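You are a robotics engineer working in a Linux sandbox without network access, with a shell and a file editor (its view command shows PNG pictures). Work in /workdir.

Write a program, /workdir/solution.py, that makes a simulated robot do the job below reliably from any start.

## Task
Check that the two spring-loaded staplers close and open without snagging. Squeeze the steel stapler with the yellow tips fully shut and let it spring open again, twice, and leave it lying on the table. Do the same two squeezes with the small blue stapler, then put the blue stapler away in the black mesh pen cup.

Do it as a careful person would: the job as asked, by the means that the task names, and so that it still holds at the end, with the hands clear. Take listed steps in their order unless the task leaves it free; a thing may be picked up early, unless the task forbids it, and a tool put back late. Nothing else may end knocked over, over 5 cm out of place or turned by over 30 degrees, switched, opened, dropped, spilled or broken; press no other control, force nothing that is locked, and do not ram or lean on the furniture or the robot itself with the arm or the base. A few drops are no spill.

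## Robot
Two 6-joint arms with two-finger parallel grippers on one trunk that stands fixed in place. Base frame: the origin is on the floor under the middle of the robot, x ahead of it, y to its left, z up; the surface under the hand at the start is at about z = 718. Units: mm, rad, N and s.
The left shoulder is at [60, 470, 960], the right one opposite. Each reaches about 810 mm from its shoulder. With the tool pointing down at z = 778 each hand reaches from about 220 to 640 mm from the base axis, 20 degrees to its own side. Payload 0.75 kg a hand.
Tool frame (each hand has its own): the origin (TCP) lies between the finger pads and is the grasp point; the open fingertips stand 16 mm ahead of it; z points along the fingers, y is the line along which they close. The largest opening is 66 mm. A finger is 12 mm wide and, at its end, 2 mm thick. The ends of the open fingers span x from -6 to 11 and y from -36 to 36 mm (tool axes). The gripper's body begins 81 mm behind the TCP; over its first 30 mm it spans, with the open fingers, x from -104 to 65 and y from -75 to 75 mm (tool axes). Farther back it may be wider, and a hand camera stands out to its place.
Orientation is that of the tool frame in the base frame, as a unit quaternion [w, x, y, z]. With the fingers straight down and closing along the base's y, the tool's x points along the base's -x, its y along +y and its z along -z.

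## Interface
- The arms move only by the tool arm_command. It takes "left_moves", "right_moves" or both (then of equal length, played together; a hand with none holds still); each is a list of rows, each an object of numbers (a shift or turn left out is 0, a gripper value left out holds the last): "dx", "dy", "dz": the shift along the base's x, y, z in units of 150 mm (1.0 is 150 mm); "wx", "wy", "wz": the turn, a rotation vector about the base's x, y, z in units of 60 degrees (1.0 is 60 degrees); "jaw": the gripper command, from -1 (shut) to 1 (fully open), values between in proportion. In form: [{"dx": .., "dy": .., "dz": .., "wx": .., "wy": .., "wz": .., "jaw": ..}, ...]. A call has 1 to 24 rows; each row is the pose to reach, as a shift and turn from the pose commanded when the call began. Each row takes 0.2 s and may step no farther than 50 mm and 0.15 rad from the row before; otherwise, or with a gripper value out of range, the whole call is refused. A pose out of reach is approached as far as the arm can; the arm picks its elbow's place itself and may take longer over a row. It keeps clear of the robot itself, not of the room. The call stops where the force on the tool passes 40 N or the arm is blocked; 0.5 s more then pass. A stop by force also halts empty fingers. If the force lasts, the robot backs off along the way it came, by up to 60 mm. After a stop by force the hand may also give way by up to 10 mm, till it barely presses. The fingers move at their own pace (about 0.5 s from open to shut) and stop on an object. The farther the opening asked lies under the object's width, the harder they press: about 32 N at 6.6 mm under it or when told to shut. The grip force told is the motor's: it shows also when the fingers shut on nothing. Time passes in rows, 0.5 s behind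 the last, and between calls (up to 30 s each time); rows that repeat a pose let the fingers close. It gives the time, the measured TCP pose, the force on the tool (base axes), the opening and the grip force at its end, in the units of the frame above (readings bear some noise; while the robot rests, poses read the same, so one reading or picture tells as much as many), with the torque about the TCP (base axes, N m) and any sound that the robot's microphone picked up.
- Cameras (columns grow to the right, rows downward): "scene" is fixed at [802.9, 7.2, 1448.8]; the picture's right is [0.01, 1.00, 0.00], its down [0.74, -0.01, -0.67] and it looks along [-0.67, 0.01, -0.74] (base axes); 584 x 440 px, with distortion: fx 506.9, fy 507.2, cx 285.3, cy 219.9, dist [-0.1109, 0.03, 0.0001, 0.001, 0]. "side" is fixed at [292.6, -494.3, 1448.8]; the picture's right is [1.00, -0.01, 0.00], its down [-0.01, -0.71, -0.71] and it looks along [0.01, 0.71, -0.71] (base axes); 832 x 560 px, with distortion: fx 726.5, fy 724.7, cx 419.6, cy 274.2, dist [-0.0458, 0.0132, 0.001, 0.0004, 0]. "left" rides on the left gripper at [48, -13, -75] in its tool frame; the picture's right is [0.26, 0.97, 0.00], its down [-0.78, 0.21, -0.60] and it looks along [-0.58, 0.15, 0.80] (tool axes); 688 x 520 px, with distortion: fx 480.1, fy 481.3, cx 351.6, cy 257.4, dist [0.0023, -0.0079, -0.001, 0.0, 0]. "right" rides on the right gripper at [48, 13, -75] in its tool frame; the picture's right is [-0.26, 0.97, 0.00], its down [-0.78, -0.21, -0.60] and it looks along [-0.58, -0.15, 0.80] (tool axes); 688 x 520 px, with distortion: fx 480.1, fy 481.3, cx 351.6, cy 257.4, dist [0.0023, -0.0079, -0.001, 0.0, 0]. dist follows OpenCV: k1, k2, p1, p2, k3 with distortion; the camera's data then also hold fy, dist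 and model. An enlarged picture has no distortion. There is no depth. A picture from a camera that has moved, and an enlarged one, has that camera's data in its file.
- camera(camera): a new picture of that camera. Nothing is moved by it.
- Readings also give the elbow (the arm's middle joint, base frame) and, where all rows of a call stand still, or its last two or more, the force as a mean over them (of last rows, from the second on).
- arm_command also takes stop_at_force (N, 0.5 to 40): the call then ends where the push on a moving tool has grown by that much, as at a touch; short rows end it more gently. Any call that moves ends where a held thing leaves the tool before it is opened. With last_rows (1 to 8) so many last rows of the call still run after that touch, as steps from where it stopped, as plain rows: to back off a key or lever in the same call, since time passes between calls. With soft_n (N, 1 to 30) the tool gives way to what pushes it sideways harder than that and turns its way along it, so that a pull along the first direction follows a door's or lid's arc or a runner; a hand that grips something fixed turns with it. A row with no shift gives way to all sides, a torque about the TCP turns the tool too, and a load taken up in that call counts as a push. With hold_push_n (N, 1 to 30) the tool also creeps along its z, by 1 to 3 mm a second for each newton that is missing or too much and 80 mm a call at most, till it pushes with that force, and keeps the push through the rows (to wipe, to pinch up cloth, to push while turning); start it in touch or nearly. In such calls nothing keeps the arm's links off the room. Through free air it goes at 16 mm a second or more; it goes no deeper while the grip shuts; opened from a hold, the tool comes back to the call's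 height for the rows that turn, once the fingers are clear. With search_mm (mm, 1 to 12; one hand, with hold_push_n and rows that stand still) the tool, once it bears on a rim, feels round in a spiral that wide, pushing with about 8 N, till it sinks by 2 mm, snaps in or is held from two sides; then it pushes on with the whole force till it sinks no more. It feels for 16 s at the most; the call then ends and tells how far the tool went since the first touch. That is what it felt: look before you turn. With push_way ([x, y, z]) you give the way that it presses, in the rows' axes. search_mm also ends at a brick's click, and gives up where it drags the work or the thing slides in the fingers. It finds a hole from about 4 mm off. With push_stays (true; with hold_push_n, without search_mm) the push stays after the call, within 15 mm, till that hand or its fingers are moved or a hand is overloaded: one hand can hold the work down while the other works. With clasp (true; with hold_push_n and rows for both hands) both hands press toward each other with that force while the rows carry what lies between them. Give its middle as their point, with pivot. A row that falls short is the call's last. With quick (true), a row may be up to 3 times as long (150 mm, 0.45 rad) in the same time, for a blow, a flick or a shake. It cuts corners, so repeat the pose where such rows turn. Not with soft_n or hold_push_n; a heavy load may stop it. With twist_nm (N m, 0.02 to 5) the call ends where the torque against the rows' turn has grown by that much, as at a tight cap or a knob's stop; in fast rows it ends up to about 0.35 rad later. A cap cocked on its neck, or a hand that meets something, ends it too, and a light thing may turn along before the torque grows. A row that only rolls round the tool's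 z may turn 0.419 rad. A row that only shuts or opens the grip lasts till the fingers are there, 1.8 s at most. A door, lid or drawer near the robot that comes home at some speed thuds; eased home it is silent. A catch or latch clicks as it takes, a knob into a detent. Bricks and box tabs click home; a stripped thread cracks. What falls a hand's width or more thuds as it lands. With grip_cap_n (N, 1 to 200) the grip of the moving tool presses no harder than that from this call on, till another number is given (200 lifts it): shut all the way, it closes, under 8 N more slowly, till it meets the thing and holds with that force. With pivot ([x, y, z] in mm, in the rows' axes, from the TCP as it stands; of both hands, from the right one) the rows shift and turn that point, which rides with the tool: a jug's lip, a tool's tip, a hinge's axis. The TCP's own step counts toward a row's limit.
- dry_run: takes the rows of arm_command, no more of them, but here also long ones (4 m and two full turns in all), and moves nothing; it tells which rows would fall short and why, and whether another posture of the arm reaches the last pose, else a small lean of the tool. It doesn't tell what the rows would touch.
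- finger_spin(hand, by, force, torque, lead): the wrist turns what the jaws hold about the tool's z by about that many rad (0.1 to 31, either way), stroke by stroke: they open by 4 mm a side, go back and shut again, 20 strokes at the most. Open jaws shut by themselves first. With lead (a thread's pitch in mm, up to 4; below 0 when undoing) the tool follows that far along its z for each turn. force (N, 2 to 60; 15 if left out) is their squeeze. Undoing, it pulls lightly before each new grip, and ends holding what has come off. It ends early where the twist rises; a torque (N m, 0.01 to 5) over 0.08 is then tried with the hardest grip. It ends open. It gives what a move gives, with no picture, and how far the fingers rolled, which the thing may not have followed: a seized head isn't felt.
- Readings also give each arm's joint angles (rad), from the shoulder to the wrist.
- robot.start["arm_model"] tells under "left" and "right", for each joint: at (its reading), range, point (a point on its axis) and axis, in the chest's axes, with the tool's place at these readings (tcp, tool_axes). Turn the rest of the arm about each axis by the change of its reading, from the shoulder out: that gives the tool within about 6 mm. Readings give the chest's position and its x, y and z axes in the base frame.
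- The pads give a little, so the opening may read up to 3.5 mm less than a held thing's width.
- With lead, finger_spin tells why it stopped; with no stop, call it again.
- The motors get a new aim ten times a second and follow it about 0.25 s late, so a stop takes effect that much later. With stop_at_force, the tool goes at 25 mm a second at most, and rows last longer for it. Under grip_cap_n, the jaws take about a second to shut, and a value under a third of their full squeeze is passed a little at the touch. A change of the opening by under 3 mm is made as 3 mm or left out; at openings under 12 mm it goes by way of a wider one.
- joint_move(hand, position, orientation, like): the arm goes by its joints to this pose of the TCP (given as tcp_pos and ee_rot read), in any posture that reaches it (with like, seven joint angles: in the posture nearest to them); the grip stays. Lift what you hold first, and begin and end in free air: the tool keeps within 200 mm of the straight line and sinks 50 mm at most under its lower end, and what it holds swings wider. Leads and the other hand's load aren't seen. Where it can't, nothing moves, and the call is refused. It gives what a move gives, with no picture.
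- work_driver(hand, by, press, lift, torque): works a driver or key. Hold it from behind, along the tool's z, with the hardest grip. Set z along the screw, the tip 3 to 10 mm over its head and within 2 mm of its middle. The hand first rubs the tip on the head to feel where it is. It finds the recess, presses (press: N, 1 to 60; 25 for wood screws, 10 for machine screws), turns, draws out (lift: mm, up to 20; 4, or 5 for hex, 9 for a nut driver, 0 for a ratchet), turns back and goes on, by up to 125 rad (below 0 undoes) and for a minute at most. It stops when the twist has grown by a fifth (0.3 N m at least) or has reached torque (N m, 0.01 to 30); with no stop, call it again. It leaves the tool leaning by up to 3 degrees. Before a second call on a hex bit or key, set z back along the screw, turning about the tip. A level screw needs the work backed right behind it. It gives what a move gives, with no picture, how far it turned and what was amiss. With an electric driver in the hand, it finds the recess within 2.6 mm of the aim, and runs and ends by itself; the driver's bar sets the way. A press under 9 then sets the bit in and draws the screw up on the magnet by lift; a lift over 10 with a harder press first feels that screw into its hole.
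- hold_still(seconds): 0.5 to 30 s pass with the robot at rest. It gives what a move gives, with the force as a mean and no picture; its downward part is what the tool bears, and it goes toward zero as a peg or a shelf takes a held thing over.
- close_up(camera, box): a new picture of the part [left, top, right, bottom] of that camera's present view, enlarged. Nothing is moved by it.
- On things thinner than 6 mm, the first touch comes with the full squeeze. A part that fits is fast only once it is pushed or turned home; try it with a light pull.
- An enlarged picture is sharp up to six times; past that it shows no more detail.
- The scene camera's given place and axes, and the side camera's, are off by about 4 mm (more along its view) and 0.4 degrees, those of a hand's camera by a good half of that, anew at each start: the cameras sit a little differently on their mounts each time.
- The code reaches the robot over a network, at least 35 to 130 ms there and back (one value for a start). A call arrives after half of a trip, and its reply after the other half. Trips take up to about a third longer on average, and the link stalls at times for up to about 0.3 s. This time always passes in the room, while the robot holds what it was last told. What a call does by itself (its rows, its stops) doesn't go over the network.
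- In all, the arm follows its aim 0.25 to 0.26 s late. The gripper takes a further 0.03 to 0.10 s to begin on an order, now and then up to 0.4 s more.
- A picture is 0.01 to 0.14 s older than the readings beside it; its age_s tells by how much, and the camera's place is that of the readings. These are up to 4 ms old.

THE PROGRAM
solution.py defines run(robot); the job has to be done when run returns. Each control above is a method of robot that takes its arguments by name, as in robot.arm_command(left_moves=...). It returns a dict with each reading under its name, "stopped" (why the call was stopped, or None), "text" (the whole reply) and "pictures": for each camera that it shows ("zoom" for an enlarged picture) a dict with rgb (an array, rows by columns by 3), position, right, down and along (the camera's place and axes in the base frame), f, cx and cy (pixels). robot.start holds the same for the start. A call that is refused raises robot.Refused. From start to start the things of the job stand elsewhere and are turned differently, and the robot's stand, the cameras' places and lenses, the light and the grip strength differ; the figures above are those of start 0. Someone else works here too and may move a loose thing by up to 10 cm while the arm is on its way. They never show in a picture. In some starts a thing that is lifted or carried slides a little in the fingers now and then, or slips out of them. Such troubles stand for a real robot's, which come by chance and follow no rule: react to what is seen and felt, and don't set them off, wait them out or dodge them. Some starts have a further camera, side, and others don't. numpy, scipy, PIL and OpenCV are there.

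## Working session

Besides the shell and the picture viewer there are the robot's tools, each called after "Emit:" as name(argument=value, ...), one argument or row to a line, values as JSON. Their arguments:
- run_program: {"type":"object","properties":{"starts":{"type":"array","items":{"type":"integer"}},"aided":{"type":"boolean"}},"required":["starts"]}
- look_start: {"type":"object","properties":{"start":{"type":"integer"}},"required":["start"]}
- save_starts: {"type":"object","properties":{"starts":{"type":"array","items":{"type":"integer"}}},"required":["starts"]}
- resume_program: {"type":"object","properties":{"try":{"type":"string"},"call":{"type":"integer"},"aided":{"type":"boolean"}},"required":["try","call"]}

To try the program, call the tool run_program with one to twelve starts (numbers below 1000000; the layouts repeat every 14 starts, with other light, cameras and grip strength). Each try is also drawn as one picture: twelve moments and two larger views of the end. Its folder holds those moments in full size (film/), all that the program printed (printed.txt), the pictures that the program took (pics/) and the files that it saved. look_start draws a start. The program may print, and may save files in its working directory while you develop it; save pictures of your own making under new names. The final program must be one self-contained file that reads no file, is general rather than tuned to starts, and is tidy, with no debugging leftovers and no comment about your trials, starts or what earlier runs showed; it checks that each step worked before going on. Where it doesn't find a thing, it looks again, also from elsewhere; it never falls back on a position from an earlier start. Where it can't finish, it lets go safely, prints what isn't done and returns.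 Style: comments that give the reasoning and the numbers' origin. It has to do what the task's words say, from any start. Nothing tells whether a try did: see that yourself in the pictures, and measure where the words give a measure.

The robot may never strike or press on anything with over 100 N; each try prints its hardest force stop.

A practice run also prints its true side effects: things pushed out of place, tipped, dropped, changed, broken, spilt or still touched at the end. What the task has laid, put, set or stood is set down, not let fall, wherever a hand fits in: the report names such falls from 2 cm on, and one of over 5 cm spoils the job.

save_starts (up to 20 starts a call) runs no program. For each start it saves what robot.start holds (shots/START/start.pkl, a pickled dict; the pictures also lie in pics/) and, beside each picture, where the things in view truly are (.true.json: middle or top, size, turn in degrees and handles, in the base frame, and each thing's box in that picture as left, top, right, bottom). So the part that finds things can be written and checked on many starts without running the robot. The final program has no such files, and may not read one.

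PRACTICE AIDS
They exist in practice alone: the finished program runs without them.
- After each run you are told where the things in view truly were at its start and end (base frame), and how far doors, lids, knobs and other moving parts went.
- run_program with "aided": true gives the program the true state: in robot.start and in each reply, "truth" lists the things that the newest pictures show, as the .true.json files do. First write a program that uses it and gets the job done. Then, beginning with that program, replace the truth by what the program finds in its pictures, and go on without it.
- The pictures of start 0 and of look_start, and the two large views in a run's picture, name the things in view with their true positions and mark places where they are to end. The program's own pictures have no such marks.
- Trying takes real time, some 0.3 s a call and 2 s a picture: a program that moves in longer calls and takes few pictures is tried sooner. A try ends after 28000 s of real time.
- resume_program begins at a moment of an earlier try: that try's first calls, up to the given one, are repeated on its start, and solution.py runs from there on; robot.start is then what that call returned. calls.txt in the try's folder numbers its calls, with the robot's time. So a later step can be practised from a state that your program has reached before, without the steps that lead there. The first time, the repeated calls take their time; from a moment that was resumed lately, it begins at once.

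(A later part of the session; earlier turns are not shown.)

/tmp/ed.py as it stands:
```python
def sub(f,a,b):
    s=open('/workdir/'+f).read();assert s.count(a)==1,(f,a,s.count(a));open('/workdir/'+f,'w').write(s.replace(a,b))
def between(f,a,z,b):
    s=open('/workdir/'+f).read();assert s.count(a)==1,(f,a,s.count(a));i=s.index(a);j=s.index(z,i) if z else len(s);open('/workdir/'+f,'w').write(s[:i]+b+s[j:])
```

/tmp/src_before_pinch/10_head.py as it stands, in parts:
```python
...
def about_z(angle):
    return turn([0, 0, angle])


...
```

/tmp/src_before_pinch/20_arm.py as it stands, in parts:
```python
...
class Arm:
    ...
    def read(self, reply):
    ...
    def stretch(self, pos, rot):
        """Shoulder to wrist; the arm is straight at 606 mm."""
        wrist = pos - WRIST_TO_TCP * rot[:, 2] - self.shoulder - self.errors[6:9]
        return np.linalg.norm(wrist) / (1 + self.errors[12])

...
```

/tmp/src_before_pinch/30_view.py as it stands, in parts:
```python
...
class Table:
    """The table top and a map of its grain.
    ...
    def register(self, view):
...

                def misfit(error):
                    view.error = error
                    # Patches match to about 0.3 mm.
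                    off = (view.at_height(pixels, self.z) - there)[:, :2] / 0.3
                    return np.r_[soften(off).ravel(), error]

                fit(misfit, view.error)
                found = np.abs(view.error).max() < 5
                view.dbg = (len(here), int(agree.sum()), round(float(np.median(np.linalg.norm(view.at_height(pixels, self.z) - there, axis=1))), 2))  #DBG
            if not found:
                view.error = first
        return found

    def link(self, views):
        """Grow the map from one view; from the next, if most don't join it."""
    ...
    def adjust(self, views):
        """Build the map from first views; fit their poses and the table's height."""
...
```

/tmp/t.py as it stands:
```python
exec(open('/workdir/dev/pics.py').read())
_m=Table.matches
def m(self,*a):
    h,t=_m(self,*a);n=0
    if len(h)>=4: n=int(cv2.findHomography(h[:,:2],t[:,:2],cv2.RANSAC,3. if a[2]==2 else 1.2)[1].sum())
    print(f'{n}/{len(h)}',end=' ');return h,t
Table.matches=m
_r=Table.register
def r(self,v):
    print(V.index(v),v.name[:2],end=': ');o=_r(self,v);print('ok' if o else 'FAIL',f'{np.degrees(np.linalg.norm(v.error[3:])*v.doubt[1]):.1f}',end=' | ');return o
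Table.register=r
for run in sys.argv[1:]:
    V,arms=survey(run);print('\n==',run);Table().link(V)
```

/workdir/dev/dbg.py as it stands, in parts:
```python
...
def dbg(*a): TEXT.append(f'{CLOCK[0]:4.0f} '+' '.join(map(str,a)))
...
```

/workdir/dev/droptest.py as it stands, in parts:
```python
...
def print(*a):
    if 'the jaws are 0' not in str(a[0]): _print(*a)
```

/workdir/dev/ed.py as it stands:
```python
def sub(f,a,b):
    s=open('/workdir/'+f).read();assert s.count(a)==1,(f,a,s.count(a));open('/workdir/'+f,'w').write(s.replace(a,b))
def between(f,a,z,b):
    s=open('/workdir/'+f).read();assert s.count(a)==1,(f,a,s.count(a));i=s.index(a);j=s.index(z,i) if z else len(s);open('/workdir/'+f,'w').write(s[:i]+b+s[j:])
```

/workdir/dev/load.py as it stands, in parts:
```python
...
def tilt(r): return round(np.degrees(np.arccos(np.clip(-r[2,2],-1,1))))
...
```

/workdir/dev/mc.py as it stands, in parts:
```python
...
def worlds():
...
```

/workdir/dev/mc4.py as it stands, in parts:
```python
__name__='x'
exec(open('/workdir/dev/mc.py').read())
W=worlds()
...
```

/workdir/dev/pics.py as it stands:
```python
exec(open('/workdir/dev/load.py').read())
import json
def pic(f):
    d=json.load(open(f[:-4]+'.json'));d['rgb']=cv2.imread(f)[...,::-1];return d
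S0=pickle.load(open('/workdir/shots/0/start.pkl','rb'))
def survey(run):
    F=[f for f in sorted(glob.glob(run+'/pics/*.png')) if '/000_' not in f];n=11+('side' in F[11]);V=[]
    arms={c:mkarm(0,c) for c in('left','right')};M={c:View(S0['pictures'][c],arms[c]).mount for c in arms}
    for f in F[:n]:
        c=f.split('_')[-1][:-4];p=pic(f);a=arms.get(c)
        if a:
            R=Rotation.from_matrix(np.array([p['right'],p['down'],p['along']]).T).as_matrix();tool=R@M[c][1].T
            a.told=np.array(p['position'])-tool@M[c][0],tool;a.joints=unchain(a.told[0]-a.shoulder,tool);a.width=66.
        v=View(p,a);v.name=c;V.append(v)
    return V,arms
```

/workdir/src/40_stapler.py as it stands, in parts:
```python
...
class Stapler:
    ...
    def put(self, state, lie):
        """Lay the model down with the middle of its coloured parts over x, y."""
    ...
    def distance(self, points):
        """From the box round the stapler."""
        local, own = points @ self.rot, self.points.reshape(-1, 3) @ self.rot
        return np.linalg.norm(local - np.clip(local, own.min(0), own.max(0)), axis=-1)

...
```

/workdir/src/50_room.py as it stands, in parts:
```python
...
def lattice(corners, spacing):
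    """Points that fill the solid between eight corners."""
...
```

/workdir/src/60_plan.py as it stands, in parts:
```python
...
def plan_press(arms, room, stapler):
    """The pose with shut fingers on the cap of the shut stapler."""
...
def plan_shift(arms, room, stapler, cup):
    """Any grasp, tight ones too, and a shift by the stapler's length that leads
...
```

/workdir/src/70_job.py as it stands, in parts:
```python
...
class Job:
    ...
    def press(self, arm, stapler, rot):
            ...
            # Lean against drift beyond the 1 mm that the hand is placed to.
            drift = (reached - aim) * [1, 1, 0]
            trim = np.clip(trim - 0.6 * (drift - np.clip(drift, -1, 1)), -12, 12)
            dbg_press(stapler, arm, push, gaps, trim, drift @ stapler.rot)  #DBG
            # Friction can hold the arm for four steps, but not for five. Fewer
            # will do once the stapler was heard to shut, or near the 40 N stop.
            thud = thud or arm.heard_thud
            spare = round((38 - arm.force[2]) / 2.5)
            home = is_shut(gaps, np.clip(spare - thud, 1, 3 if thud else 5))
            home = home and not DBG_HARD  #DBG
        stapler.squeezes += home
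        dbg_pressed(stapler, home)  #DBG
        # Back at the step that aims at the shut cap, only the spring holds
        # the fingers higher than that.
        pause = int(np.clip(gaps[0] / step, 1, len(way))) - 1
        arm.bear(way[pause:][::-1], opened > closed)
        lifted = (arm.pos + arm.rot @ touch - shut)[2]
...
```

```bash
cd /workdir && sed -i 's/for f in F\[:n\]:/for f in F[10:n]+F[:10]:/' dev/pics.py && python3 /tmp/t.py runs/030_start2[0-9]
```

```text
== runs/030_start20
1 si: 162/216 121/162 ok 0.5 | 2 le: 124/219 106/140 ok 1.4 | 3 le: 116/185 119/147 ok 1.1 | 4 le: 204/238 165/185 ok 1.9 | 5 le: 139/215 120/139 ok 1.6 | 6 le: 151/229 133/162 ok 1.3 | 7 ri: 222/256 199/216 ok 2.2 | 8 ri: 172/215 169/192 ok 2.2 | 9 ri: 175/229 146/183 ok 2.1 | 10 ri: 246/286 190/205 ok 2.1 | 11 ri: 152/218 132/160 ok 2.2 | 
== runs/030_start21
1 si: 172/228 146/185 ok 0.7 | 2 le: 114/219 105/145 ok 2.1 | 3 le: 151/229 151/188 ok 2.2 | 4 le: 214/253 77/92 FAIL 0.0 | 5 le: 156/235 5/11 FAIL 0.0 | 6 le: 133/242 26/35 FAIL 0.0 | 7 ri: 213/256 179/204 ok 2.6 | 8 ri: 228/246 208/232 ok 2.2 | 9 ri: 133/165 161/183 ok 3.0 | 10 ri: 238/276 175/204 ok 2.5 | 11 ri: 161/233 108/151 ok 2.6 | 4 le: 205/260 69/91 FAIL 0.0 | 5 le: 158/240 5/9 FAIL 0.0 | 6 le: 116/217 20/28 FAIL 0.0 | 
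== runs/030_start22
1 si: 144/221 134/165 ok 0.4 | 2 le: 133/215 143/178 ok 5.2 | 3 le: 150/224 174/203 ok 5.3 | 4 le: 189/248 209/224 ok 4.9 | 5 le: 199/264 192/205 ok 5.3 | 6 le: 186/241 183/198 ok 6.1 | 7 ri: 204/242 200/217 ok 2.5 | 8 ri: 205/232 195/226 ok 2.4 | 9 ri: 178/256 156/178 ok 2.7 | 10 ri: 255/281 209/226 ok 2.5 | 11 ri: 188/237 160/192 ok 2.5 | 
== runs/030_start23
1 si: 20/121 28/45 ok 0.6 | 2 le: 89/180 59/102 ok 3.3 | 3 le: 82/193 101/136 ok 2.9 | 4 le: 186/251 149/189 ok 3.2 | 5 le: 155/246 130/170 ok 3.1 | 6 le: 153/237 99/158 ok 3.4 | 7 ri: 187/238 174/200 ok 2.7 | 8 ri: 192/238 4/7 FAIL 0.0 | 9 ri: 145/199 114/148 ok 2.6 | 10 ri: 188/239 5/7 FAIL 0.0 | 11 ri: 157/229 5/13 FAIL 0.0 | 8 ri: 200/237 4/6 FAIL 0.0 | 10 ri: 188/239 5/7 FAIL 0.0 | 11 ri: 157/229 5/13 FAIL 0.0 | 
== runs/030_start24
1 si: 141/206 135/157 ok 0.3 | 2 le: 112/207 113/141 ok 2.3 | 3 le: 176/220 156/183 ok 2.1 | 4 le: 165/212 177/195 ok 2.2 | 5 le: 141/210 128/146 ok 2.1 | 6 le: 124/235 111/144 ok 1.9 | 7 ri: 198/247 194/205 ok 2.3 | 8 ri: 228/245 205/224 ok 2.4 | 9 ri: 174/243 161/191 ok 2.4 | 10 ri: 215/271 178/193 ok 2.4 | 11 ri: 139/226 145/174 ok 2.6 | 
== runs/030_start25
1 si: 146/215 143/165 ok 0.2 | 2 le: 203/250 175/203 ok 1.5 | 3 le: 162/215 156/188 ok 1.0 | 4 le: 223/278 205/235 ok 2.3 | 5 le: 185/253 179/195 ok 1.5 | 6 le: 141/221 137/155 ok 1.7 | 7 ri: 191/241 166/189 ok 3.7 | 8 ri: 217/237 180/191 ok 3.6 | 9 ri: 165/225 166/181 ok 3.5 | 10 ri: 248/285 190/209 ok 3.7 | 11 ri: 182/245 155/193 ok 3.6 | 
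== runs/030_start26
1 si: 142/222 104/142 ok 0.4 | 2 le: 103/209 100/120 ok 5.2 | 3 le: 141/217 140/174 ok 5.5 | 4 le: 119/165 182/199 ok 5.4 | 5 le: 143/226 140/165 ok 5.7 | 6 le: 130/213 145/171 ok 5.3 | 7 ri: 199/249 199/220 ok 3.0 | 8 ri: 196/234 184/202 ok 3.0 | 9 ri: 172/223 160/169 ok 2.9 | 10 ri: 244/283 193/210 ok 3.1 | 11 ri: 158/202 145/178 ok 3.1 | 
== runs/030_start27
1 si: 71/203 61/99 ok 0.1 | 2 le: 140/237 114/152 ok 1.6 | 3 le: 144/212 145/168 ok 1.6 | 4 le: 204/259 190/200 ok 1.7 | 5 le: 179/259 171/179 ok 1.6 | 6 le: 148/241 141/162 ok 1.6 | 7 ri: 203/250 182/201 ok 3.3 | 8 ri: 199/242 197/218 ok 3.5 | 9 ri: 179/238 162/187 ok 3.1 | 10 ri: 184/227 189/211 ok 3.4 | 11 ri: 144/228 128/161 ok 3.7 | 
== runs/030_start28
1 si: 124/202 126/150 ok 0.5 | 2 le: 98/216 85/118 ok 2.7 | 3 le: 175/235 165/206 ok 2.8 | 4 le: 196/255 209/219 ok 2.8 | 5 le: 150/250 163/191 ok 2.8 | 6 le: 171/262 154/176 ok 3.0 | 7 ri: 198/242 193/215 ok 1.6 | 8 ri: 221/251 215/228 ok 1.9 | 9 ri: 196/251 163/187 ok 1.5 | 10 ri: 236/284 188/208 ok 1.7 | 11 ri: 199/243 160/190 ok 1.7 | 
== runs/030_start29
1 si: 148/207 139/163 ok 0.7 | 2 le: 122/209 96/135 ok 3.0 | 3 le: 111/166 115/142 ok 2.8 | 4 le: 196/260 185/198 ok 2.5 | 5 le: 137/239 110/133 ok 2.8 | 6 le: 129/227 118/139 ok 2.2 | 7 ri: 217/258 196/222 ok 1.6 | 8 ri: 183/211 176/187 ok 1.7 | 9 ri: 216/260 179/197 ok 1.6 | 10 ri: 252/274 207/229 ok 1.6 | 11 ri: 181/233 105/154 ok 1.9 | 
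```

```bash
cd /workdir && cat > /tmp/e.py <<'E'
exec(open('dev/ed.py').read())
sub('src/30_view.py','''                found = np.abs(view.error).max() < 5
''','''                # The map itself may be 25 mm off until it is adjusted.
                found = np.abs(view.error).max() < 12
''')
E
python3 /tmp/e.py; cat > /tmp/t3.py <<'E'
exec(open('/workdir/dev/pics.py').read())
for run in sys.argv[1:]:
    V,arms=survey(run);t=Table();n=len(t.link(V));m=max(np.abs(v.error).max() for v in V)
    V,arms=survey(run);t=Table();L=t.adjust(V)
    print(run,n,len(V),'max sigma at link',round(m,1),'after',round(max(np.abs(v.error).max() for v in V),1),'z',round(t.z,1),'least inliers',min(v.dbg[1] for v in V[1:]),flush=True)
E
export OMP_NUM_THREADS=1 OPENBLAS_NUM_THREADS=1; python3 /tmp/t3.py runs/030_start2[0-9] > /tmp/a.txt & python3 /tmp/t3.py runs/026* runs/022_start{8,11,12,13}  > /tmp/b.txt; wait; cat /tmp/a.txt /tmp/b.txt
```

```text
runs/030_start20 12 12 max sigma at link 4.2 after 1.3 z 726.6 least inliers 106
runs/030_start21 12 12 max sigma at link 6.0 after 1.4 z 723.3 least inliers 105
runs/030_start22 12 12 max sigma at link 4.5 after 1.6 z 710.3 least inliers 134
runs/030_start23 12 12 max sigma at link 5.4 after 1.3 z 727.5 least inliers 28
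runs/030_start24 12 12 max sigma at link 2.5 after 1.0 z 728.8 least inliers 111
runs/030_start25 12 12 max sigma at link 3.2 after 2.0 z 713.3 least inliers 137
runs/030_start26 12 12 max sigma at link 2.3 after 1.7 z 718.8 least inliers 100
runs/030_start27 12 12 max sigma at link 1.8 after 1.3 z 715.8 least inliers 61
runs/030_start28 12 12 max sigma at link 1.4 after 0.8 z 719.3 least inliers 85
runs/030_start29 12 12 max sigma at link 3.7 after 1.8 z 711.9 least inliers 96
runs/026_start0 12 12 max sigma at link 2.1 after 1.2 z 717.4 least inliers 72
runs/026_start1 12 12 max sigma at link 4.0 after 2.2 z 712.8 least inliers 100
runs/026_start2 12 12 max sigma at link 4.0 after 2.7 z 718.1 least inliers 59
runs/026_start3 12 12 max sigma at link 3.4 after 1.8 z 724.6 least inliers 109
runs/026_start5 12 12 max sigma at link 2.8 after 1.7 z 725.6 least inliers 46
runs/026_start7 12 12 max sigma at link 3.0 after 1.6 z 724.3 least inliers 72
runs/022_start8 12 12 max sigma at link 3.5 after 1.2 z 706.1 least inliers 116
runs/022_start11 12 12 max sigma at link 4.0 after 1.7 z 711.9 least inliers 57
runs/022_start12 12 12 max sigma at link 4.1 after 1.9 z 716.0 least inliers 47
runs/022_start13 12 12 max sigma at link 3.2 after 1.5 z 712.8 least inliers 47
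```

```bash
cd /workdir && python3 - <<'E'
import re,glob
o=[]
for f in sorted(glob.glob('runs/02[26]*/log.txt')+glob.glob('runs/018*/log.txt')):
    L=open(f).read().split('\n')
    for a,b in zip(L,L[1:]):
        if 'heard: thud' in a and '   push' in b:
            m=re.search(r'\] (\S+) (\d+) \[',b);o.append(float(m[1]))
print(len(o),sorted(o)[:20])
E
```

```text
80 [12.4, 12.4, 12.4, 12.4, 12.4, 12.4, 12.4, 12.4, 12.4, 12.4, 12.5, 12.5, 12.5, 12.5, 12.5, 12.5, 12.5, 12.5, 12.5, 12.5]
```

```bash
cd /workdir && sed -i 's/3 if thud else 5/2 if thud else 5/' src/70_job.py && cat > dev/mc5.py <<'E'
__name__='x'
exec(open('/workdir/dev/mc.py').read())
W=worlds();a,b=map(int,sys.argv[1:3]);bad=0;C=[];S0={s:W[s][2].state.copy() for s in W}
for seed in range(a,b):
    r=np.random.default_rng(seed);s=list(W)[seed%len(W)];arms,room,st,bl,c,b0=W[s];st.put(S0[s],0);bl.put(b0,0)
    t=bl if seed%3 else st;s0=t.state.copy()
    while 1:
        state=s0.copy();state[:2]+=r.uniform(40,100)*about_z(r.uniform(0,7))[:2,0];state[2]+=r.normal(0,.15);t.put(state,0)
        P=np.concatenate([lattice(b[::3],8) for b in t.points]);g=room.distance(P,[t]).min()
        if g>8: break
    try: p=plan_press(arms,room,t);C.append(p.cost);(p.cost>70) and print('  hard',seed,s,t.name,t.origin[:2],round(g),round(p.cost),tilt(p.rot),round(p.arm.stretch(p.pos,p.rot)))
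    except Trouble:
        bad+=1
        try: sh=round(plan_shift(arms,room,t,c)[0].cost)
        except Trouble: sh=None
        print(seed,'s',s,t.name,t.origin[:2],round(np.degrees(t.yaw)),'cup',round(c.distance(P).min()),'gap',round(g),'shift',sh,flush=True)
print('bad',bad,'of',int(sys.argv[2])-a,np.percentile(C,[50,75,90,97]))
E
export OMP_NUM_THREADS=1 OPENBLAS_NUM_THREADS=1; (timeout 550 python3 dev/mc5.py 0 200 > /tmp/a.txt & timeout 550 python3 dev/mc5.py 200 400 > /tmp/b.txt; wait); cat /tmp/a.txt /tmp/b.txt; echo; python3 - <<'E'
import re,glob,numpy as np
for f in sorted(glob.glob('runs/0[12][0-9]*/log.txt')+glob.glob('runs/03*/log.txt')):
    last={};flag=None
    for l in open(f):
        m=re.search(r'(steel|blue) stapler True \[(.*?)\] \[(.*?)\]',l)
        if m:
            p=np.r_[np.array(m[2].split(),float)[:2],float(m[3].split()[0])]
            if flag==m[1]: print(f[5:-8],flag,last[flag].round(),'->',p.round());flag=None
            last[m[1]]=p
        m=re.search(r'TROUBLE the (\w+) stapler is not where',l)
        if m: flag=m[1]
E
```

```text
bad 0 of 200 [ 1.2  6.  16.9 30.5]
316 s 10 blue [634.6 -92.8] 30 cup 66 gap 36 shift 63
bad 1 of 200 [ 1.4  6.6 13.2 27.4]

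018_start13 blue [487.  39.  34.] -> [482.  45.  35.]
018_start2 blue [ 354. -204.   28.] -> [ 412. -146.   28.]
022_start11 blue [ 237. -108.  192.] -> [ 242. -102.  192.]
022_start3 blue [328. -48.  61.] -> [248. -79.  54.]
022_start5 blue [280. -93. 263.] -> [ 310. -139.  248.]
022_start7 blue [ 275. -168.  -25.] -> [ 317. -197.  -25.]
024_start0 blue [268. -58. 288.] -> [268. -58. 288.]
024_start0 blue [268. -58. 288.] -> [268. -58. 288.]
024_start0 blue [268. -58. 288.] -> [268. -58. 288.]
024_start0 blue [268. -58. 288.] -> [268. -59. 288.]
024_start0 blue [268. -59. 288.] -> [268. -59. 288.]
024_start0 blue [268. -59. 288.] -> [268. -59. 288.]
024_start0 blue [268. -59. 288.] -> [268. -59. 288.]
024_start1 blue [418. -34.  89.] -> [430.  24.  20.]
024_start4 blue [ 493. -153.  192.] -> [ 493. -153.  192.]
025_start6 blue [462. -95.  -7.] -> [ 518. -139.   -1.]
030_start20 blue [460. -96.  -7.] -> [498.  -8. -35.]
030_start23 blue [286.  91. 327.] -> [232.  81. -25.]
```

```bash
cd /workdir && wc -l src/*.py && cat src/10_head.py src/20_arm.py src/30_view.py
```

```text
   73 src/10_head.py
  266 src/20_arm.py
  240 src/30_view.py
  208 src/40_stapler.py
   70 src/45_cup.py
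   81 src/50_room.py
  233 src/60_plan.py
  409 src/70_job.py
 1580 total
"""Work two staplers twice each, then put the blue one in the mesh pen cup."""
import collections
import contextlib
import functools
import itertools

import cv2
import numpy as np
from scipy import ndimage
from scipy.optimize import least_squares
from scipy.spatial.transform import Rotation

UP = np.array([0.0, 0.0, 1.0])


class Trouble(Exception):
    """A step did not work; the text says what was seen or felt."""


class Stopped(Trouble):
    """An arm did not finish its move."""


def unit(v):
    return np.asarray(v, float) / np.linalg.norm(v)


def turn(vector):
    return cv2.Rodrigues(np.asarray(vector, float))[0]


def turn_vector(matrix):
    return cv2.Rodrigues(matrix)[0].ravel()


def about_x(angle):
    return turn([angle, 0, 0])


def about_y(angle):
    return turn([0, angle, 0])


def about_z(angle):
    return turn([0, 0, angle])


def pointing_down(heading):
    """Tool axes with the fingers straight down and tool x along the heading."""
    return about_z(heading) @ np.diag([1.0, -1.0, -1.0])


def soften(misfit):
    """Residuals whose squares grow only logarithmically, to tame outliers."""
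    return np.sign(misfit) * np.sqrt(2 * np.log1p(0.5 * misfit * misfit))


def fit(misfit, first, step=1e-5, **options):
    """Least squares from a first guess whose numbers are doubtful by about 1.

    The last call of misfit is at the optimum, so it may keep that as its state.
    """
    def shifted(change):  # solving for the change makes the first step 1 long
        return misfit(first + change)

    def slopes(change):
        here = shifted(change)
        return np.transpose([(shifted(change + d) - here) / step
                             for d in step * np.eye(len(first))])

    return shifted(least_squares(shifted, np.zeros(len(first)), slopes, **options).x)


# --------------------------------------------------------------------------
# The arms
# --------------------------------------------------------------------------

# Link lengths and joint ranges, from the robot's arm model. The six angles
# used here all turn the right-handed way and are zero with the arm upright.
UPPER_ARM = np.array([59.5, 0.0, 300.0])
FOREARM = 300.0
WRIST_TO_TCP = 199.8
JOINT_LOW = np.array([-3.05, -1.81, 0.03, -3.05, -1.83, -3.05])
JOINT_HIGH = np.array([3.05, 1.22, 3.10, 3.05, 2.19, 3.05])
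# Servo stiffness (N mm / rad), fitting the joints' give under a measured push.
STIFFNESS = np.array([43e3, 265e3, 227e3, 10e3, 37e3, 10e3])
# How far the aim of a joint has to lie from where it is to stop (rad), when
# its angle falls and when it rises: friction plus sag. These measured means
# are only the first guess; every free move corrects them.
LEAD = np.array([[-0.003, -0.047, -0.013, -0.003, -0.004, -0.004],
                 [0.003, -0.006, 0.002, 0.003, 0.003, 0.004]])
FULL_OPENING = 66.0
NO_LOAD = np.zeros((0, 3))
TIP = np.array([2.5, 0.0, 16.0])  # middle of the fingertips, in tool axes


def chain(q):
    """From the shoulder: TCP, tool axes, and each joint's point and axis."""
    waist = about_z(q[0])
    upper = waist @ about_y(q[1])
    fore = upper @ about_y(q[2]) @ about_z(q[3])
    tool = fore @ about_y(q[4]) @ about_z(q[5])
    elbow = upper @ UPPER_ARM
    wrist = elbow + FOREARM * fore[:, 2]
    points = np.array([np.zeros(3)] * 2 + [elbow] + [wrist] * 3)
    axes = np.array([UP, waist[:, 1], waist[:, 1], fore[:, 2], fore[:, 1], tool[:, 2]])
    return wrist + WRIST_TO_TCP * tool[:, 2], tool, points, axes


def unchain(pos, rot):
    """Joint angles for a pose given from the shoulder; elbow up, wrist down."""
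    wrist = pos - WRIST_TO_TCP * rot[:, 2]
    a, b, c = np.linalg.norm(UPPER_ARM), FOREARM, np.linalg.norm(wrist)
    slope = np.arccos(wrist[2] / c)
    upper = slope - np.arccos(min(1, (a * a + c * c - b * b) / (2 * a * c)))
    upper -= np.arctan2(UPPER_ARM[0], UPPER_ARM[2])
    fore = slope + np.arccos(min(1, (b * b + c * c - a * a) / (2 * b * c)))
    waist = np.arctan2(wrist[1], wrist[0])
    m = (about_z(waist) @ about_y(fore)).T @ rot
    return np.array([waist, upper, fore - upper, np.arctan2(m[1, 2], m[0, 2]),
                     np.arccos(np.clip(m[2, 2], -1, 1)), np.arctan2(m[2, 1], -m[2, 0])])


def burden(q):
    """Factors for the leads at a posture: the shoulder bears the more the
    farther out the wrist is, which in work is about 500 mm."""
    wrist = chain(q)[2][3]
    return np.array([1, np.linalg.norm(wrist[:2]) / 500, 1, 1, 1, 1])


class Arm:
    """One arm. Poses are true ones, in the frame of the table's map.

    The motors read each joint a little wrong. The arm learns these offsets,
    and how its camera sits, from every picture that was matched to the map.
    It is steered joint by joint, so that friction can be allowed for.
    """

    # Doubts of what is learnt: joint offsets (rad; the wrist carries most of
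    # the stated 2 to 6 degrees), the map's shift, turn and scale against the
    # shoulder, and the stated shift and turn of the camera on its mount.
    DOUBTS = np.r_[[0.02] * 3, [0.05] * 3, [6.0] * 3, [0.006] * 3, 0.01,
                   [2.5] * 3, [0.004] * 3]

    def __init__(self, robot, name):
        self.robot, self.name = robot, name
        self.side = 1 if name == "left" else -1
        self.shoulder = np.add(robot.start["chest position"],
                               robot.start["arm_model"][name]["point"][1])
        self.errors = np.zeros(len(self.DOUBTS))
        self.sightings = []
        self.read(robot.start)
        self.aim = None  # the commanded pose, once it is known exactly
        self.opening = FULL_OPENING
        self.load = NO_LOAD  # points of what the hand holds, in tool axes
        self.lead = LEAD.copy()
        self.rising = np.zeros(6, int)

    def read(self, reply):
        name = self.name
        w, x, y, z = reply[name + "_ee_rot"]
        self.told = (np.array(reply[name + "_tcp_pos"], float),
                     Rotation.from_quat([x, y, z, w]).as_matrix())
        self.joints = unchain(self.told[0] - self.shoulder, self.told[1])
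        self.pos, self.rot = self.pose(self.joints)
        self.force = np.array(reply[name + "_ft_force"])
        self.width = reply[name + "_gripper_width"]
        self.heard_thud = "thud" in reply.get("text", "")

    @property
    def tip(self):
        return self.pos + self.rot @ TIP

    def pose(self, joints):
        """The true TCP pose at these joint readings."""
        e = self.errors
        pos, rot, _, _ = chain(joints + e[:6])
        frame = turn(e[9:12])
        return self.shoulder + e[6:9] + (1 + e[12]) * frame @ pos, frame @ rot

    def solve(self, pos, rot):
        """The joint readings at which the TCP truly has this pose."""
        e = self.errors
        back = turn(-e[9:12])
        return unchain(back @ (pos - self.shoulder - e[6:9]) / (1 + e[12]),
                       back @ rot) - e[:6]

    def camera_pose(self, view):
        pos, rot = self.pose(view.joints)
        return (pos + rot @ (view.mount[0] + self.errors[13:16]),
                rot @ turn(self.errors[16:]) @ view.mount[1])

    def learn(self, views):
        """Refit the arm's errors with further registered views of its camera."""
        self.sightings += views
        # The first views differ most in posture, the last are the nearest.
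        del self.sightings[6:-10]

        def misfit(x):
            self.errors = x * self.DOUBTS
            parts = [x]
            for view in self.sightings:
                pos, rot = self.camera_pose(view)
                # This model leaves about 0.5 mm and 2 mrad unexplained.
                parts += [soften((pos - view.pos) / 0.5),
                          soften(turn_vector(rot @ view.rot.T) / 0.002)]
            return np.concatenate(parts)

        fit(misfit, self.errors / self.DOUBTS, ftol=1e-4)
        self.pos, self.rot = self.pose(self.joints)

    def stretch(self, pos, rot):
        """Shoulder to wrist; the arm is straight at 606 mm."""
        wrist = pos - WRIST_TO_TCP * rot[:, 2] - self.shoulder - self.errors[6:9]
        return np.linalg.norm(wrist) / (1 + self.errors[12])

    def reaches(self, pos, rot, stretch=592.0):
        """Whether a pose keeps off the joints' ends and the singular postures
        (straight elbow, straight wrist), with room for the friction lead."""
        if self.stretch(pos, rot) > stretch:
            return False
        q = self.solve(pos, rot)
        return bool(np.all(q > JOINT_LOW + 0.08) and np.all(q < JOINT_HIGH - 0.08)
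                    and q[4] > 0.25)

    def levers(self):
        """How the fingertips move as each joint turns (mm / rad)."""
        pos, rot, points, axes = chain(self.joints + self.errors[:6])
        return np.cross(axes, pos + rot @ TIP - points)

    def yielding(self, force):
        """How far the joints' aims must lead for the fingertips to exert a force."""
        return self.levers() @ force / STIFFNESS

    def compliance(self):
        """How far the fingertips give way to a force (mm / N, a matrix)."""
        return self.levers().T / STIFFNESS @ self.levers()

    def fix_aim(self):
        """Rows count from the commanded pose, which no reading tells, neither at
        the start nor after a stop. A short joint move upward makes it known."""
        self.aim = self.told  # right to a centimetre, should the move fail
        pos, rot = self.told[0] + 15 * UP, self.told[1]
        x, y, z, w = Rotation.from_matrix(rot).as_quat().tolist()
        # The robot counts the left arm's rolls the other way and has an idle third joint.
        like = np.insert(self.joints * [-self.side, 1, 1, -self.side, 1, -self.side], 2, 0)
        with contextlib.suppress(self.robot.Refused):
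            reply = self.robot.joint_move(hand=self.name, position=pos.tolist(),
                                          orientation=[w, x, y, z], like=like.tolist())
            self.read(reply)
            dbg_reply(self, reply)  #DBG
            self.aim = self.told if reply["stopped"] else (pos, rot)

    def send(self, postures, rest=2):
        """Play aims for the joints as rows; the last is repeated, to settle."""
        if self.aim is None:
            self.fix_aim()
        poses, (pos, rot) = [], self.aim
        for q in postures:
            next_pos, next_rot, _, _ = chain(q)
            shift, swing = self.shoulder + next_pos - pos, turn_vector(next_rot @ rot.T)
            # Split what is longer than a row may be (50 mm, 0.15 rad).
            n = 1 + int(max(np.linalg.norm(shift) / 48, np.linalg.norm(swing) / 0.145))
            poses += [(pos + shift * k / n, turn(swing * k / n) @ rot)
                      for k in range(1, n + 1)]
            pos, rot = poses[-1]
        poses += [(pos, rot)] * rest
        # 20 rows turn by under half a turn, so rotation vectors never wrap.
        for first in range(0, len(poses), 20):
            part, rows = poses[first:first + 20], []
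            for pos, rot in part:
                values = np.r_[(pos - self.aim[0]) / 150,
                               turn_vector(rot @ self.aim[1].T) / np.radians(60),
                               np.clip(2 * self.opening / FULL_OPENING - 1, -1, 1)]
                rows.append(dict(zip(("dx", "dy", "dz", "wx", "wy", "wz", "jaw"),
                                     values.tolist())))
            reply = self.robot.arm_command(**{self.name + "_moves": rows})
            self.read(reply)
            self.reply = reply  #DBG
            dbg_reply(self, reply)  #DBG
            if reply["stopped"] or "as far as the arm can" in reply["text"]:
                self.aim = None
                raise Stopped(reply["stopped"] or f"the {self.name} arm fell short")
            self.aim = part[-1]

    def follow(self, path):
        """Run through postures in free air, each aim led by its joint's friction."""
        aims, last, index = [], self.joints.copy(), np.arange(6)
        moved = np.zeros(6, bool)
        for q in path:
            # Under 2 mrad a change is the rounding of the readings.
            going = np.abs(q - last) > 0.002
            self.rising[going] = (q > last)[going]
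            last[going] = q[going]
            moved |= going
            aims.append(q + burden(q) * self.lead[self.rising, index])
        self.send(aims)
        dbg_follow(self, path, aims, moved)  #DBG
        which = self.rising[moved], index[moved]
        # Bounded, so that an unnoticed touch is not learnt as friction.
        self.lead[which] = np.clip(((aims[-1] - self.joints) / burden(self.joints))[moved],
                                   LEAD[which] - 0.03, LEAD[which] + 0.03)

    def bear(self, path, rising):
        """Run through postures in touch, where friction can't be learnt."""
        self.rising = np.array(rising, int)
        self.send(path + burden(self.joints) * self.lead[self.rising, np.arange(6)], rest=0)

    def line_path(self, start, pos, rot, step=25.0):
        """Postures along a straight line of the TCP, step mm or 0.1 rad apart."""
        first_pos, first_rot = self.pose(start)
        shift, swing = pos - first_pos, turn_vector(rot @ first_rot.T)
        n = 1 + int(max(np.linalg.norm(shift) / step, np.linalg.norm(swing) / 0.1))
        return [self.solve(first_pos + shift * k / n, turn(swing * k / n) @ first_rot)
                for k in range(1, n + 1)]

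    def swing_path(self, start, pos, rot):
        """Postures with all joints turning evenly, which keeps them in range."""
        goal = self.solve(pos, rot)
        n = 1 + int(max(np.linalg.norm(goal - start) / 0.12,
                        np.linalg.norm(pos - self.pose(start)[0]) / 35))
        return list(np.linspace(start, goal, n + 1)[1:])

    def line(self, pos, rot, step=25.0):
        self.follow(self.line_path(self.joints, pos, rot, step))

    def exactly(self, pos, rot, step=12.0, within=1.2):
        """Go there slowly, and make up for what friction left over so many mm."""
        for _ in range(3):
            self.line(pos, rot, step)
            if np.linalg.norm(pos + rot @ TIP - self.tip) < within:
                break

    def set_jaws(self, opening):
        """Four rows and the pause behind them cover the jaws' lag and travel."""
        self.opening = opening
        self.send([], rest=4)


# --------------------------------------------------------------------------
# Pictures, and their registration on the table's grain
# --------------------------------------------------------------------------

# A finger's outline, measured in enlarged pictures of the hand. Per line:
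# tool z, x from and to, and y of the inner and outer face beyond half the
# opening. The inner faces lean back, so the fingers grip with their tips.
FINGER = np.array([[16, -4, 9, 0, 2], [-6, -11, 14, 2.5, 12], [-32, -20, 20, 5.5, 24],
                   [-44, -25, 30, 7, 27], [-70, -25, 30, 8, 28]], float)


def finger_corners(sections, opening, side):
    return np.array([[x, side * (opening / 2 + y), z]
                     for z, x0, x1, y0, y1 in sections
                     for x in (x0, x1) for y in (y0, y1)])


def sample(image, pixels):
    """Image values at an array of (column, row); 0 outside the image."""
    flat = np.asarray(pixels, np.float32).reshape(-1, pixels.shape[-2], 2)
    values = cv2.remap(image, flat, None, cv2.INTER_LINEAR)
    return values.reshape(pixels.shape[:-1] + image.shape[2:])


def blur(image, sigma):
    return cv2.GaussianBlur(np.asarray(image, np.float32), (0, 0), sigma)


def fill_hull(image, pixels, value):
    hull = cv2.convexHull(np.clip(pixels * 16, -1e6, 1e6).round().astype(np.int32))
    cv2.fillConvexPoly(image, hull, value, shift=4)


class View:
    """A picture without lens distortion, and the pose of its camera."""

    def __init__(self, picture, arm=None):
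        self.lens = np.array([[picture["f"], 0, picture["cx"]],
                              [0, picture.get("fy", picture["f"]), picture["cy"]],
                              [0, 0, 1]], float)
        self.rgb = np.ascontiguousarray(picture["rgb"], np.uint8)
        if "dist" in picture:
            self.rgb = cv2.undistort(self.rgb, self.lens,
                                     np.array(picture["dist"], float))
        # The logarithm makes contrasts independent of the light's strength.
        self.shade = np.log(self.rgb.mean(2, dtype=np.float32) + 5)
        self.pos = np.array(picture["position"], float)
        axes = np.array([picture["right"], picture["down"], picture["along"]], float)
        self.rot = Rotation.from_matrix(axes.T).as_matrix()
        self.told = self.pos, self.rot
        # Stated doubt of the told pose, as (mm, rad).
        self.doubt = (4.0, 0.06) if arm else (5.0, 0.007)
        # 1 where the picture shows the room and not the camera's own fingers.
        self.clear = np.zeros(self.shade.shape, np.float32)
        self.clear[2:-2, 2:-2] = 1
        if arm:
            tcp, tool = arm.told
            self.joints = arm.joints
            self.mount = (self.pos - tcp) @ tool, tool.T @ self.rot
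            for side, k in itertools.product((-1, 1), range(len(FINGER) - 1)):
                corners = finger_corners(FINGER[k:k + 2], arm.width, side)
                # Grown by 3.5 mm for the doubt of the camera's mount.
                corners = (corners[:, None] + 3.5 * np.r_[np.eye(3), -np.eye(3)])
                corners = tcp + corners.reshape(-1, 3) @ tool.T
                fill_hull(self.clear, self.project(corners), 0)
            self.pos, self.rot = arm.camera_pose(self)

    def project(self, points):
        v = (points - self.pos) @ (self.rot @ self.lens.T)
        return v[..., :2] / np.maximum(v[..., 2:], 1.0)

    def rays(self, pixels):
        v = np.concatenate([pixels, np.ones_like(pixels[..., :1])], -1)
        return v @ (self.rot @ np.linalg.inv(self.lens)).T

    def at_height(self, pixels, z):
        rays = self.rays(np.asarray(pixels, float))
        return self.pos + rays * (z - self.pos[2]) / np.minimum(rays[..., 2:], -1e-3)

    def pixels_per_mm(self, point):
        return self.lens[0, 0] / max((point - self.pos) @ self.rot[:, 2], 30.0)

    @property
    def error(self):
        """Pose minus told pose: shift and turn, in units of their doubts."""
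        return np.r_[(self.pos - self.told[0]) / self.doubt[0],
                     turn_vector(self.rot @ self.told[1].T) / self.doubt[1]]

    @error.setter
    def error(self, value):
        self.pos = self.told[0] + value[:3] * self.doubt[0]
        self.rot = turn(value[3:] * self.doubt[1]) @ self.told[1]


# The part of the table that the arms can work on (x and y, from and to).
AREA = np.array([[160.0, -480.0], [840.0, 480.0]])


def grid(cell, z, area=AREA):
    x, y = np.meshgrid(*(np.arange(*span, cell) for span in area.T), indexing="ij")
    return np.stack([x, y, np.full_like(x, z)], -1)


class Table:
    """The table top and a map of its grain.

    A hand's camera truly looks 2 to 6 degrees from where it is read, which is
    centimetres on the table. Matching each picture to the map gives its true
    pose, and with it that of the fingers, in the frame the things are found in.
    """

    COARSE, FINE = 2.0, 1.0  # mm a map cell; the veins are 1 to 2 mm wide

    def __init__(self):
        self.z = 718.0  # the stated rough height, until adjust() measures it
        self.maps = {}

    def grain(self, view, cell):
        """The view's grain seen from above at unit contrast, and its weight."""
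        points = grid(cell, self.z)
        pixels = view.project(points)
        # Smooth near views down to the map's resolution before sampling.
        fineness = view.lens[0, 0] * cell / (1.3 * (view.pos[2] - self.z))
        shade = sample(blur(view.shade, max(0.3, 0.4 * fineness)), pixels)
        seen = cv2.erode(np.float32(sample(view.clear, pixels) > 0.99), None)
        detail = (blur(shade * seen, 1.0) / (blur(seen, 1.0) + 1e-6)
                  - blur(shade * seen, 4.0) / (blur(seen, 4.0) + 1e-6)) * seen
        detail /= np.sqrt(blur(detail * detail, 5.0) + 2e-5)
        rays = view.pos - points
        steepness = rays[..., 2] / np.linalg.norm(rays, axis=-1)
        return detail, np.float32(seen * steepness ** 2)

    def add(self, view):
        for cell in (self.COARSE, self.FINE):
            detail, weight = self.grain(view, cell)
            total, weights = self.maps.get(cell, (0, 0))
            self.maps[cell] = total + detail * weight, weights + weight

    def matches(self, grain, other, cell, reach, most):
        """Table points of patches of one grain, and where the other shows them."""
        (detail, weight), (reference, known) = grain, other
        half, reach = 12, int(reach / cell)
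        usable = cv2.blur(np.float32((weight > 0) & (known > 0)), (25, 25),
                          borderType=cv2.BORDER_CONSTANT) > 0.97
        stride = max(8, int(np.sqrt(usable.sum() / most)))
        reference = np.pad(reference, reach)
        pairs = []
        for i, j in np.argwhere(usable[::stride, ::stride]) * stride:
            window = reference[i - half:i + half + 2 * reach + 1,
                               j - half:j + half + 2 * reach + 1]
            patch = detail[i - half:i + half + 1, j - half:j + half + 1]
            score = cv2.matchTemplate(window, patch, cv2.TM_CCOEFF_NORMED)
            _, best, _, (v, u) = cv2.minMaxLoc(score)
            if best > 0.5 and 0 < u < 2 * reach and 0 < v < 2 * reach:
                # A parabola through the peak gives the fraction of a cell.
                low = np.array([score[u - 1, v], score[u, v - 1]])
                high = np.array([score[u + 1, v], score[u, v + 1]])
                part = 0.5 * (high - low) / (2 * best - low - high + 1e-6)
                pairs.append([(i, j), part + (i + u - reach, j + v - reach)])
        pairs = AREA[0] + cell * np.reshape(pairs, (-1, 2, 2))
        return np.insert(pairs, 2, self.z, axis=2).transpose(1, 0, 2)

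    def register(self, view):
        """Correct the view's pose by the map. False leaves it as it was."""
        first = view.error
        # 6 degrees on a slanting ray shift it by a fifth of the camera's height.
        wide = min(0.2 * (view.pos[2] - self.z) + 10, 70)
        for cell, reach, slack in ((self.COARSE, wide, 3.0), (self.FINE, 8, 1.2)):
            total, weights = self.maps[cell]
            here, there = self.matches(self.grain(view, cell),
                                       (total / (weights + 1e-6), weights),
                                       cell, reach, 250)
            agree = np.zeros(len(here), bool)
            if len(here) >= 10:
                agree = cv2.findHomography(here[:, :2], there[:, :2],
                                           cv2.RANSAC, slack)[1].ravel() > 0
            # Any 4 patches fit a homography; 10 don't by chance.
            found = agree.sum() >= 10
            if found:
                pixels, there = view.project(here[agree]), there[agree]

                def misfit(error):
                    view.error = error
                    # Patches match to about 0.3 mm.
                    off = (view.at_height(pixels, self.z) - there)[:, :2] / 0.3
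                    return np.r_[soften(off).ravel(), error]

                fit(misfit, view.error)
                # The map itself may be 25 mm off until it is adjusted.
                found = np.abs(view.error).max() < 12
                view.dbg = (len(here), int(agree.sum()), round(float(np.median(np.linalg.norm(view.at_height(pixels, self.z) - there, axis=1))), 2))  #DBG
            if not found:
                view.error = first
        return found

    def link(self, views):
        """Grow the map from one view; from the next, if most don't join it."""
        for first in views:
            self.maps, linked = {}, [first]
            self.add(first)
            for view in views * 2:  # twice, as a later view may bridge a gap
                if view not in linked and self.register(view):
                    self.add(view)
                    linked.append(view)
            if len(linked) > len(views) / 2:
                return linked
        self.maps = {}
        raise Trouble("the pictures of the table don't match each other")

    def adjust(self, views):
        """Build the map from first views; fit their poses and the table's height."""
        linked = self.link(views)
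        grains = [self.grain(view, self.FINE) for view in linked]
        ties = []
        for a, b in itertools.combinations(range(len(linked)), 2):
            here, there = self.matches(grains[a], grains[b], self.FINE, 4, 120)
            if len(here) >= 10:
                ties.append((linked[a], linked[a].project(here),
                             linked[b], linked[b].project(there)))
        rough = self.z

        def misfit(x):
            self.z = rough + 10 * x[0]  # the stand's height varies by 1 cm
            for view, error in zip(linked, x[1:].reshape(-1, 6)):
                view.error = error
            # Measured against the cameras' height, so that shrinking the
            # whole scene gains nothing; patches match to 1/1000 of it.
            height = np.mean([view.pos[2] for view in linked]) - self.z
            return np.concatenate([x] + [
                soften((a.at_height(u, self.z) - b.at_height(v, self.z))[:, :2]
                       * 1000 / height).ravel() for a, u, b, v in ties])

        first = np.concatenate([[0]] + [view.error for view in linked])
        fit(misfit, first, max_nfev=15)
        self.maps = {}
        for view in linked:
            self.add(view)
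        return linked
```

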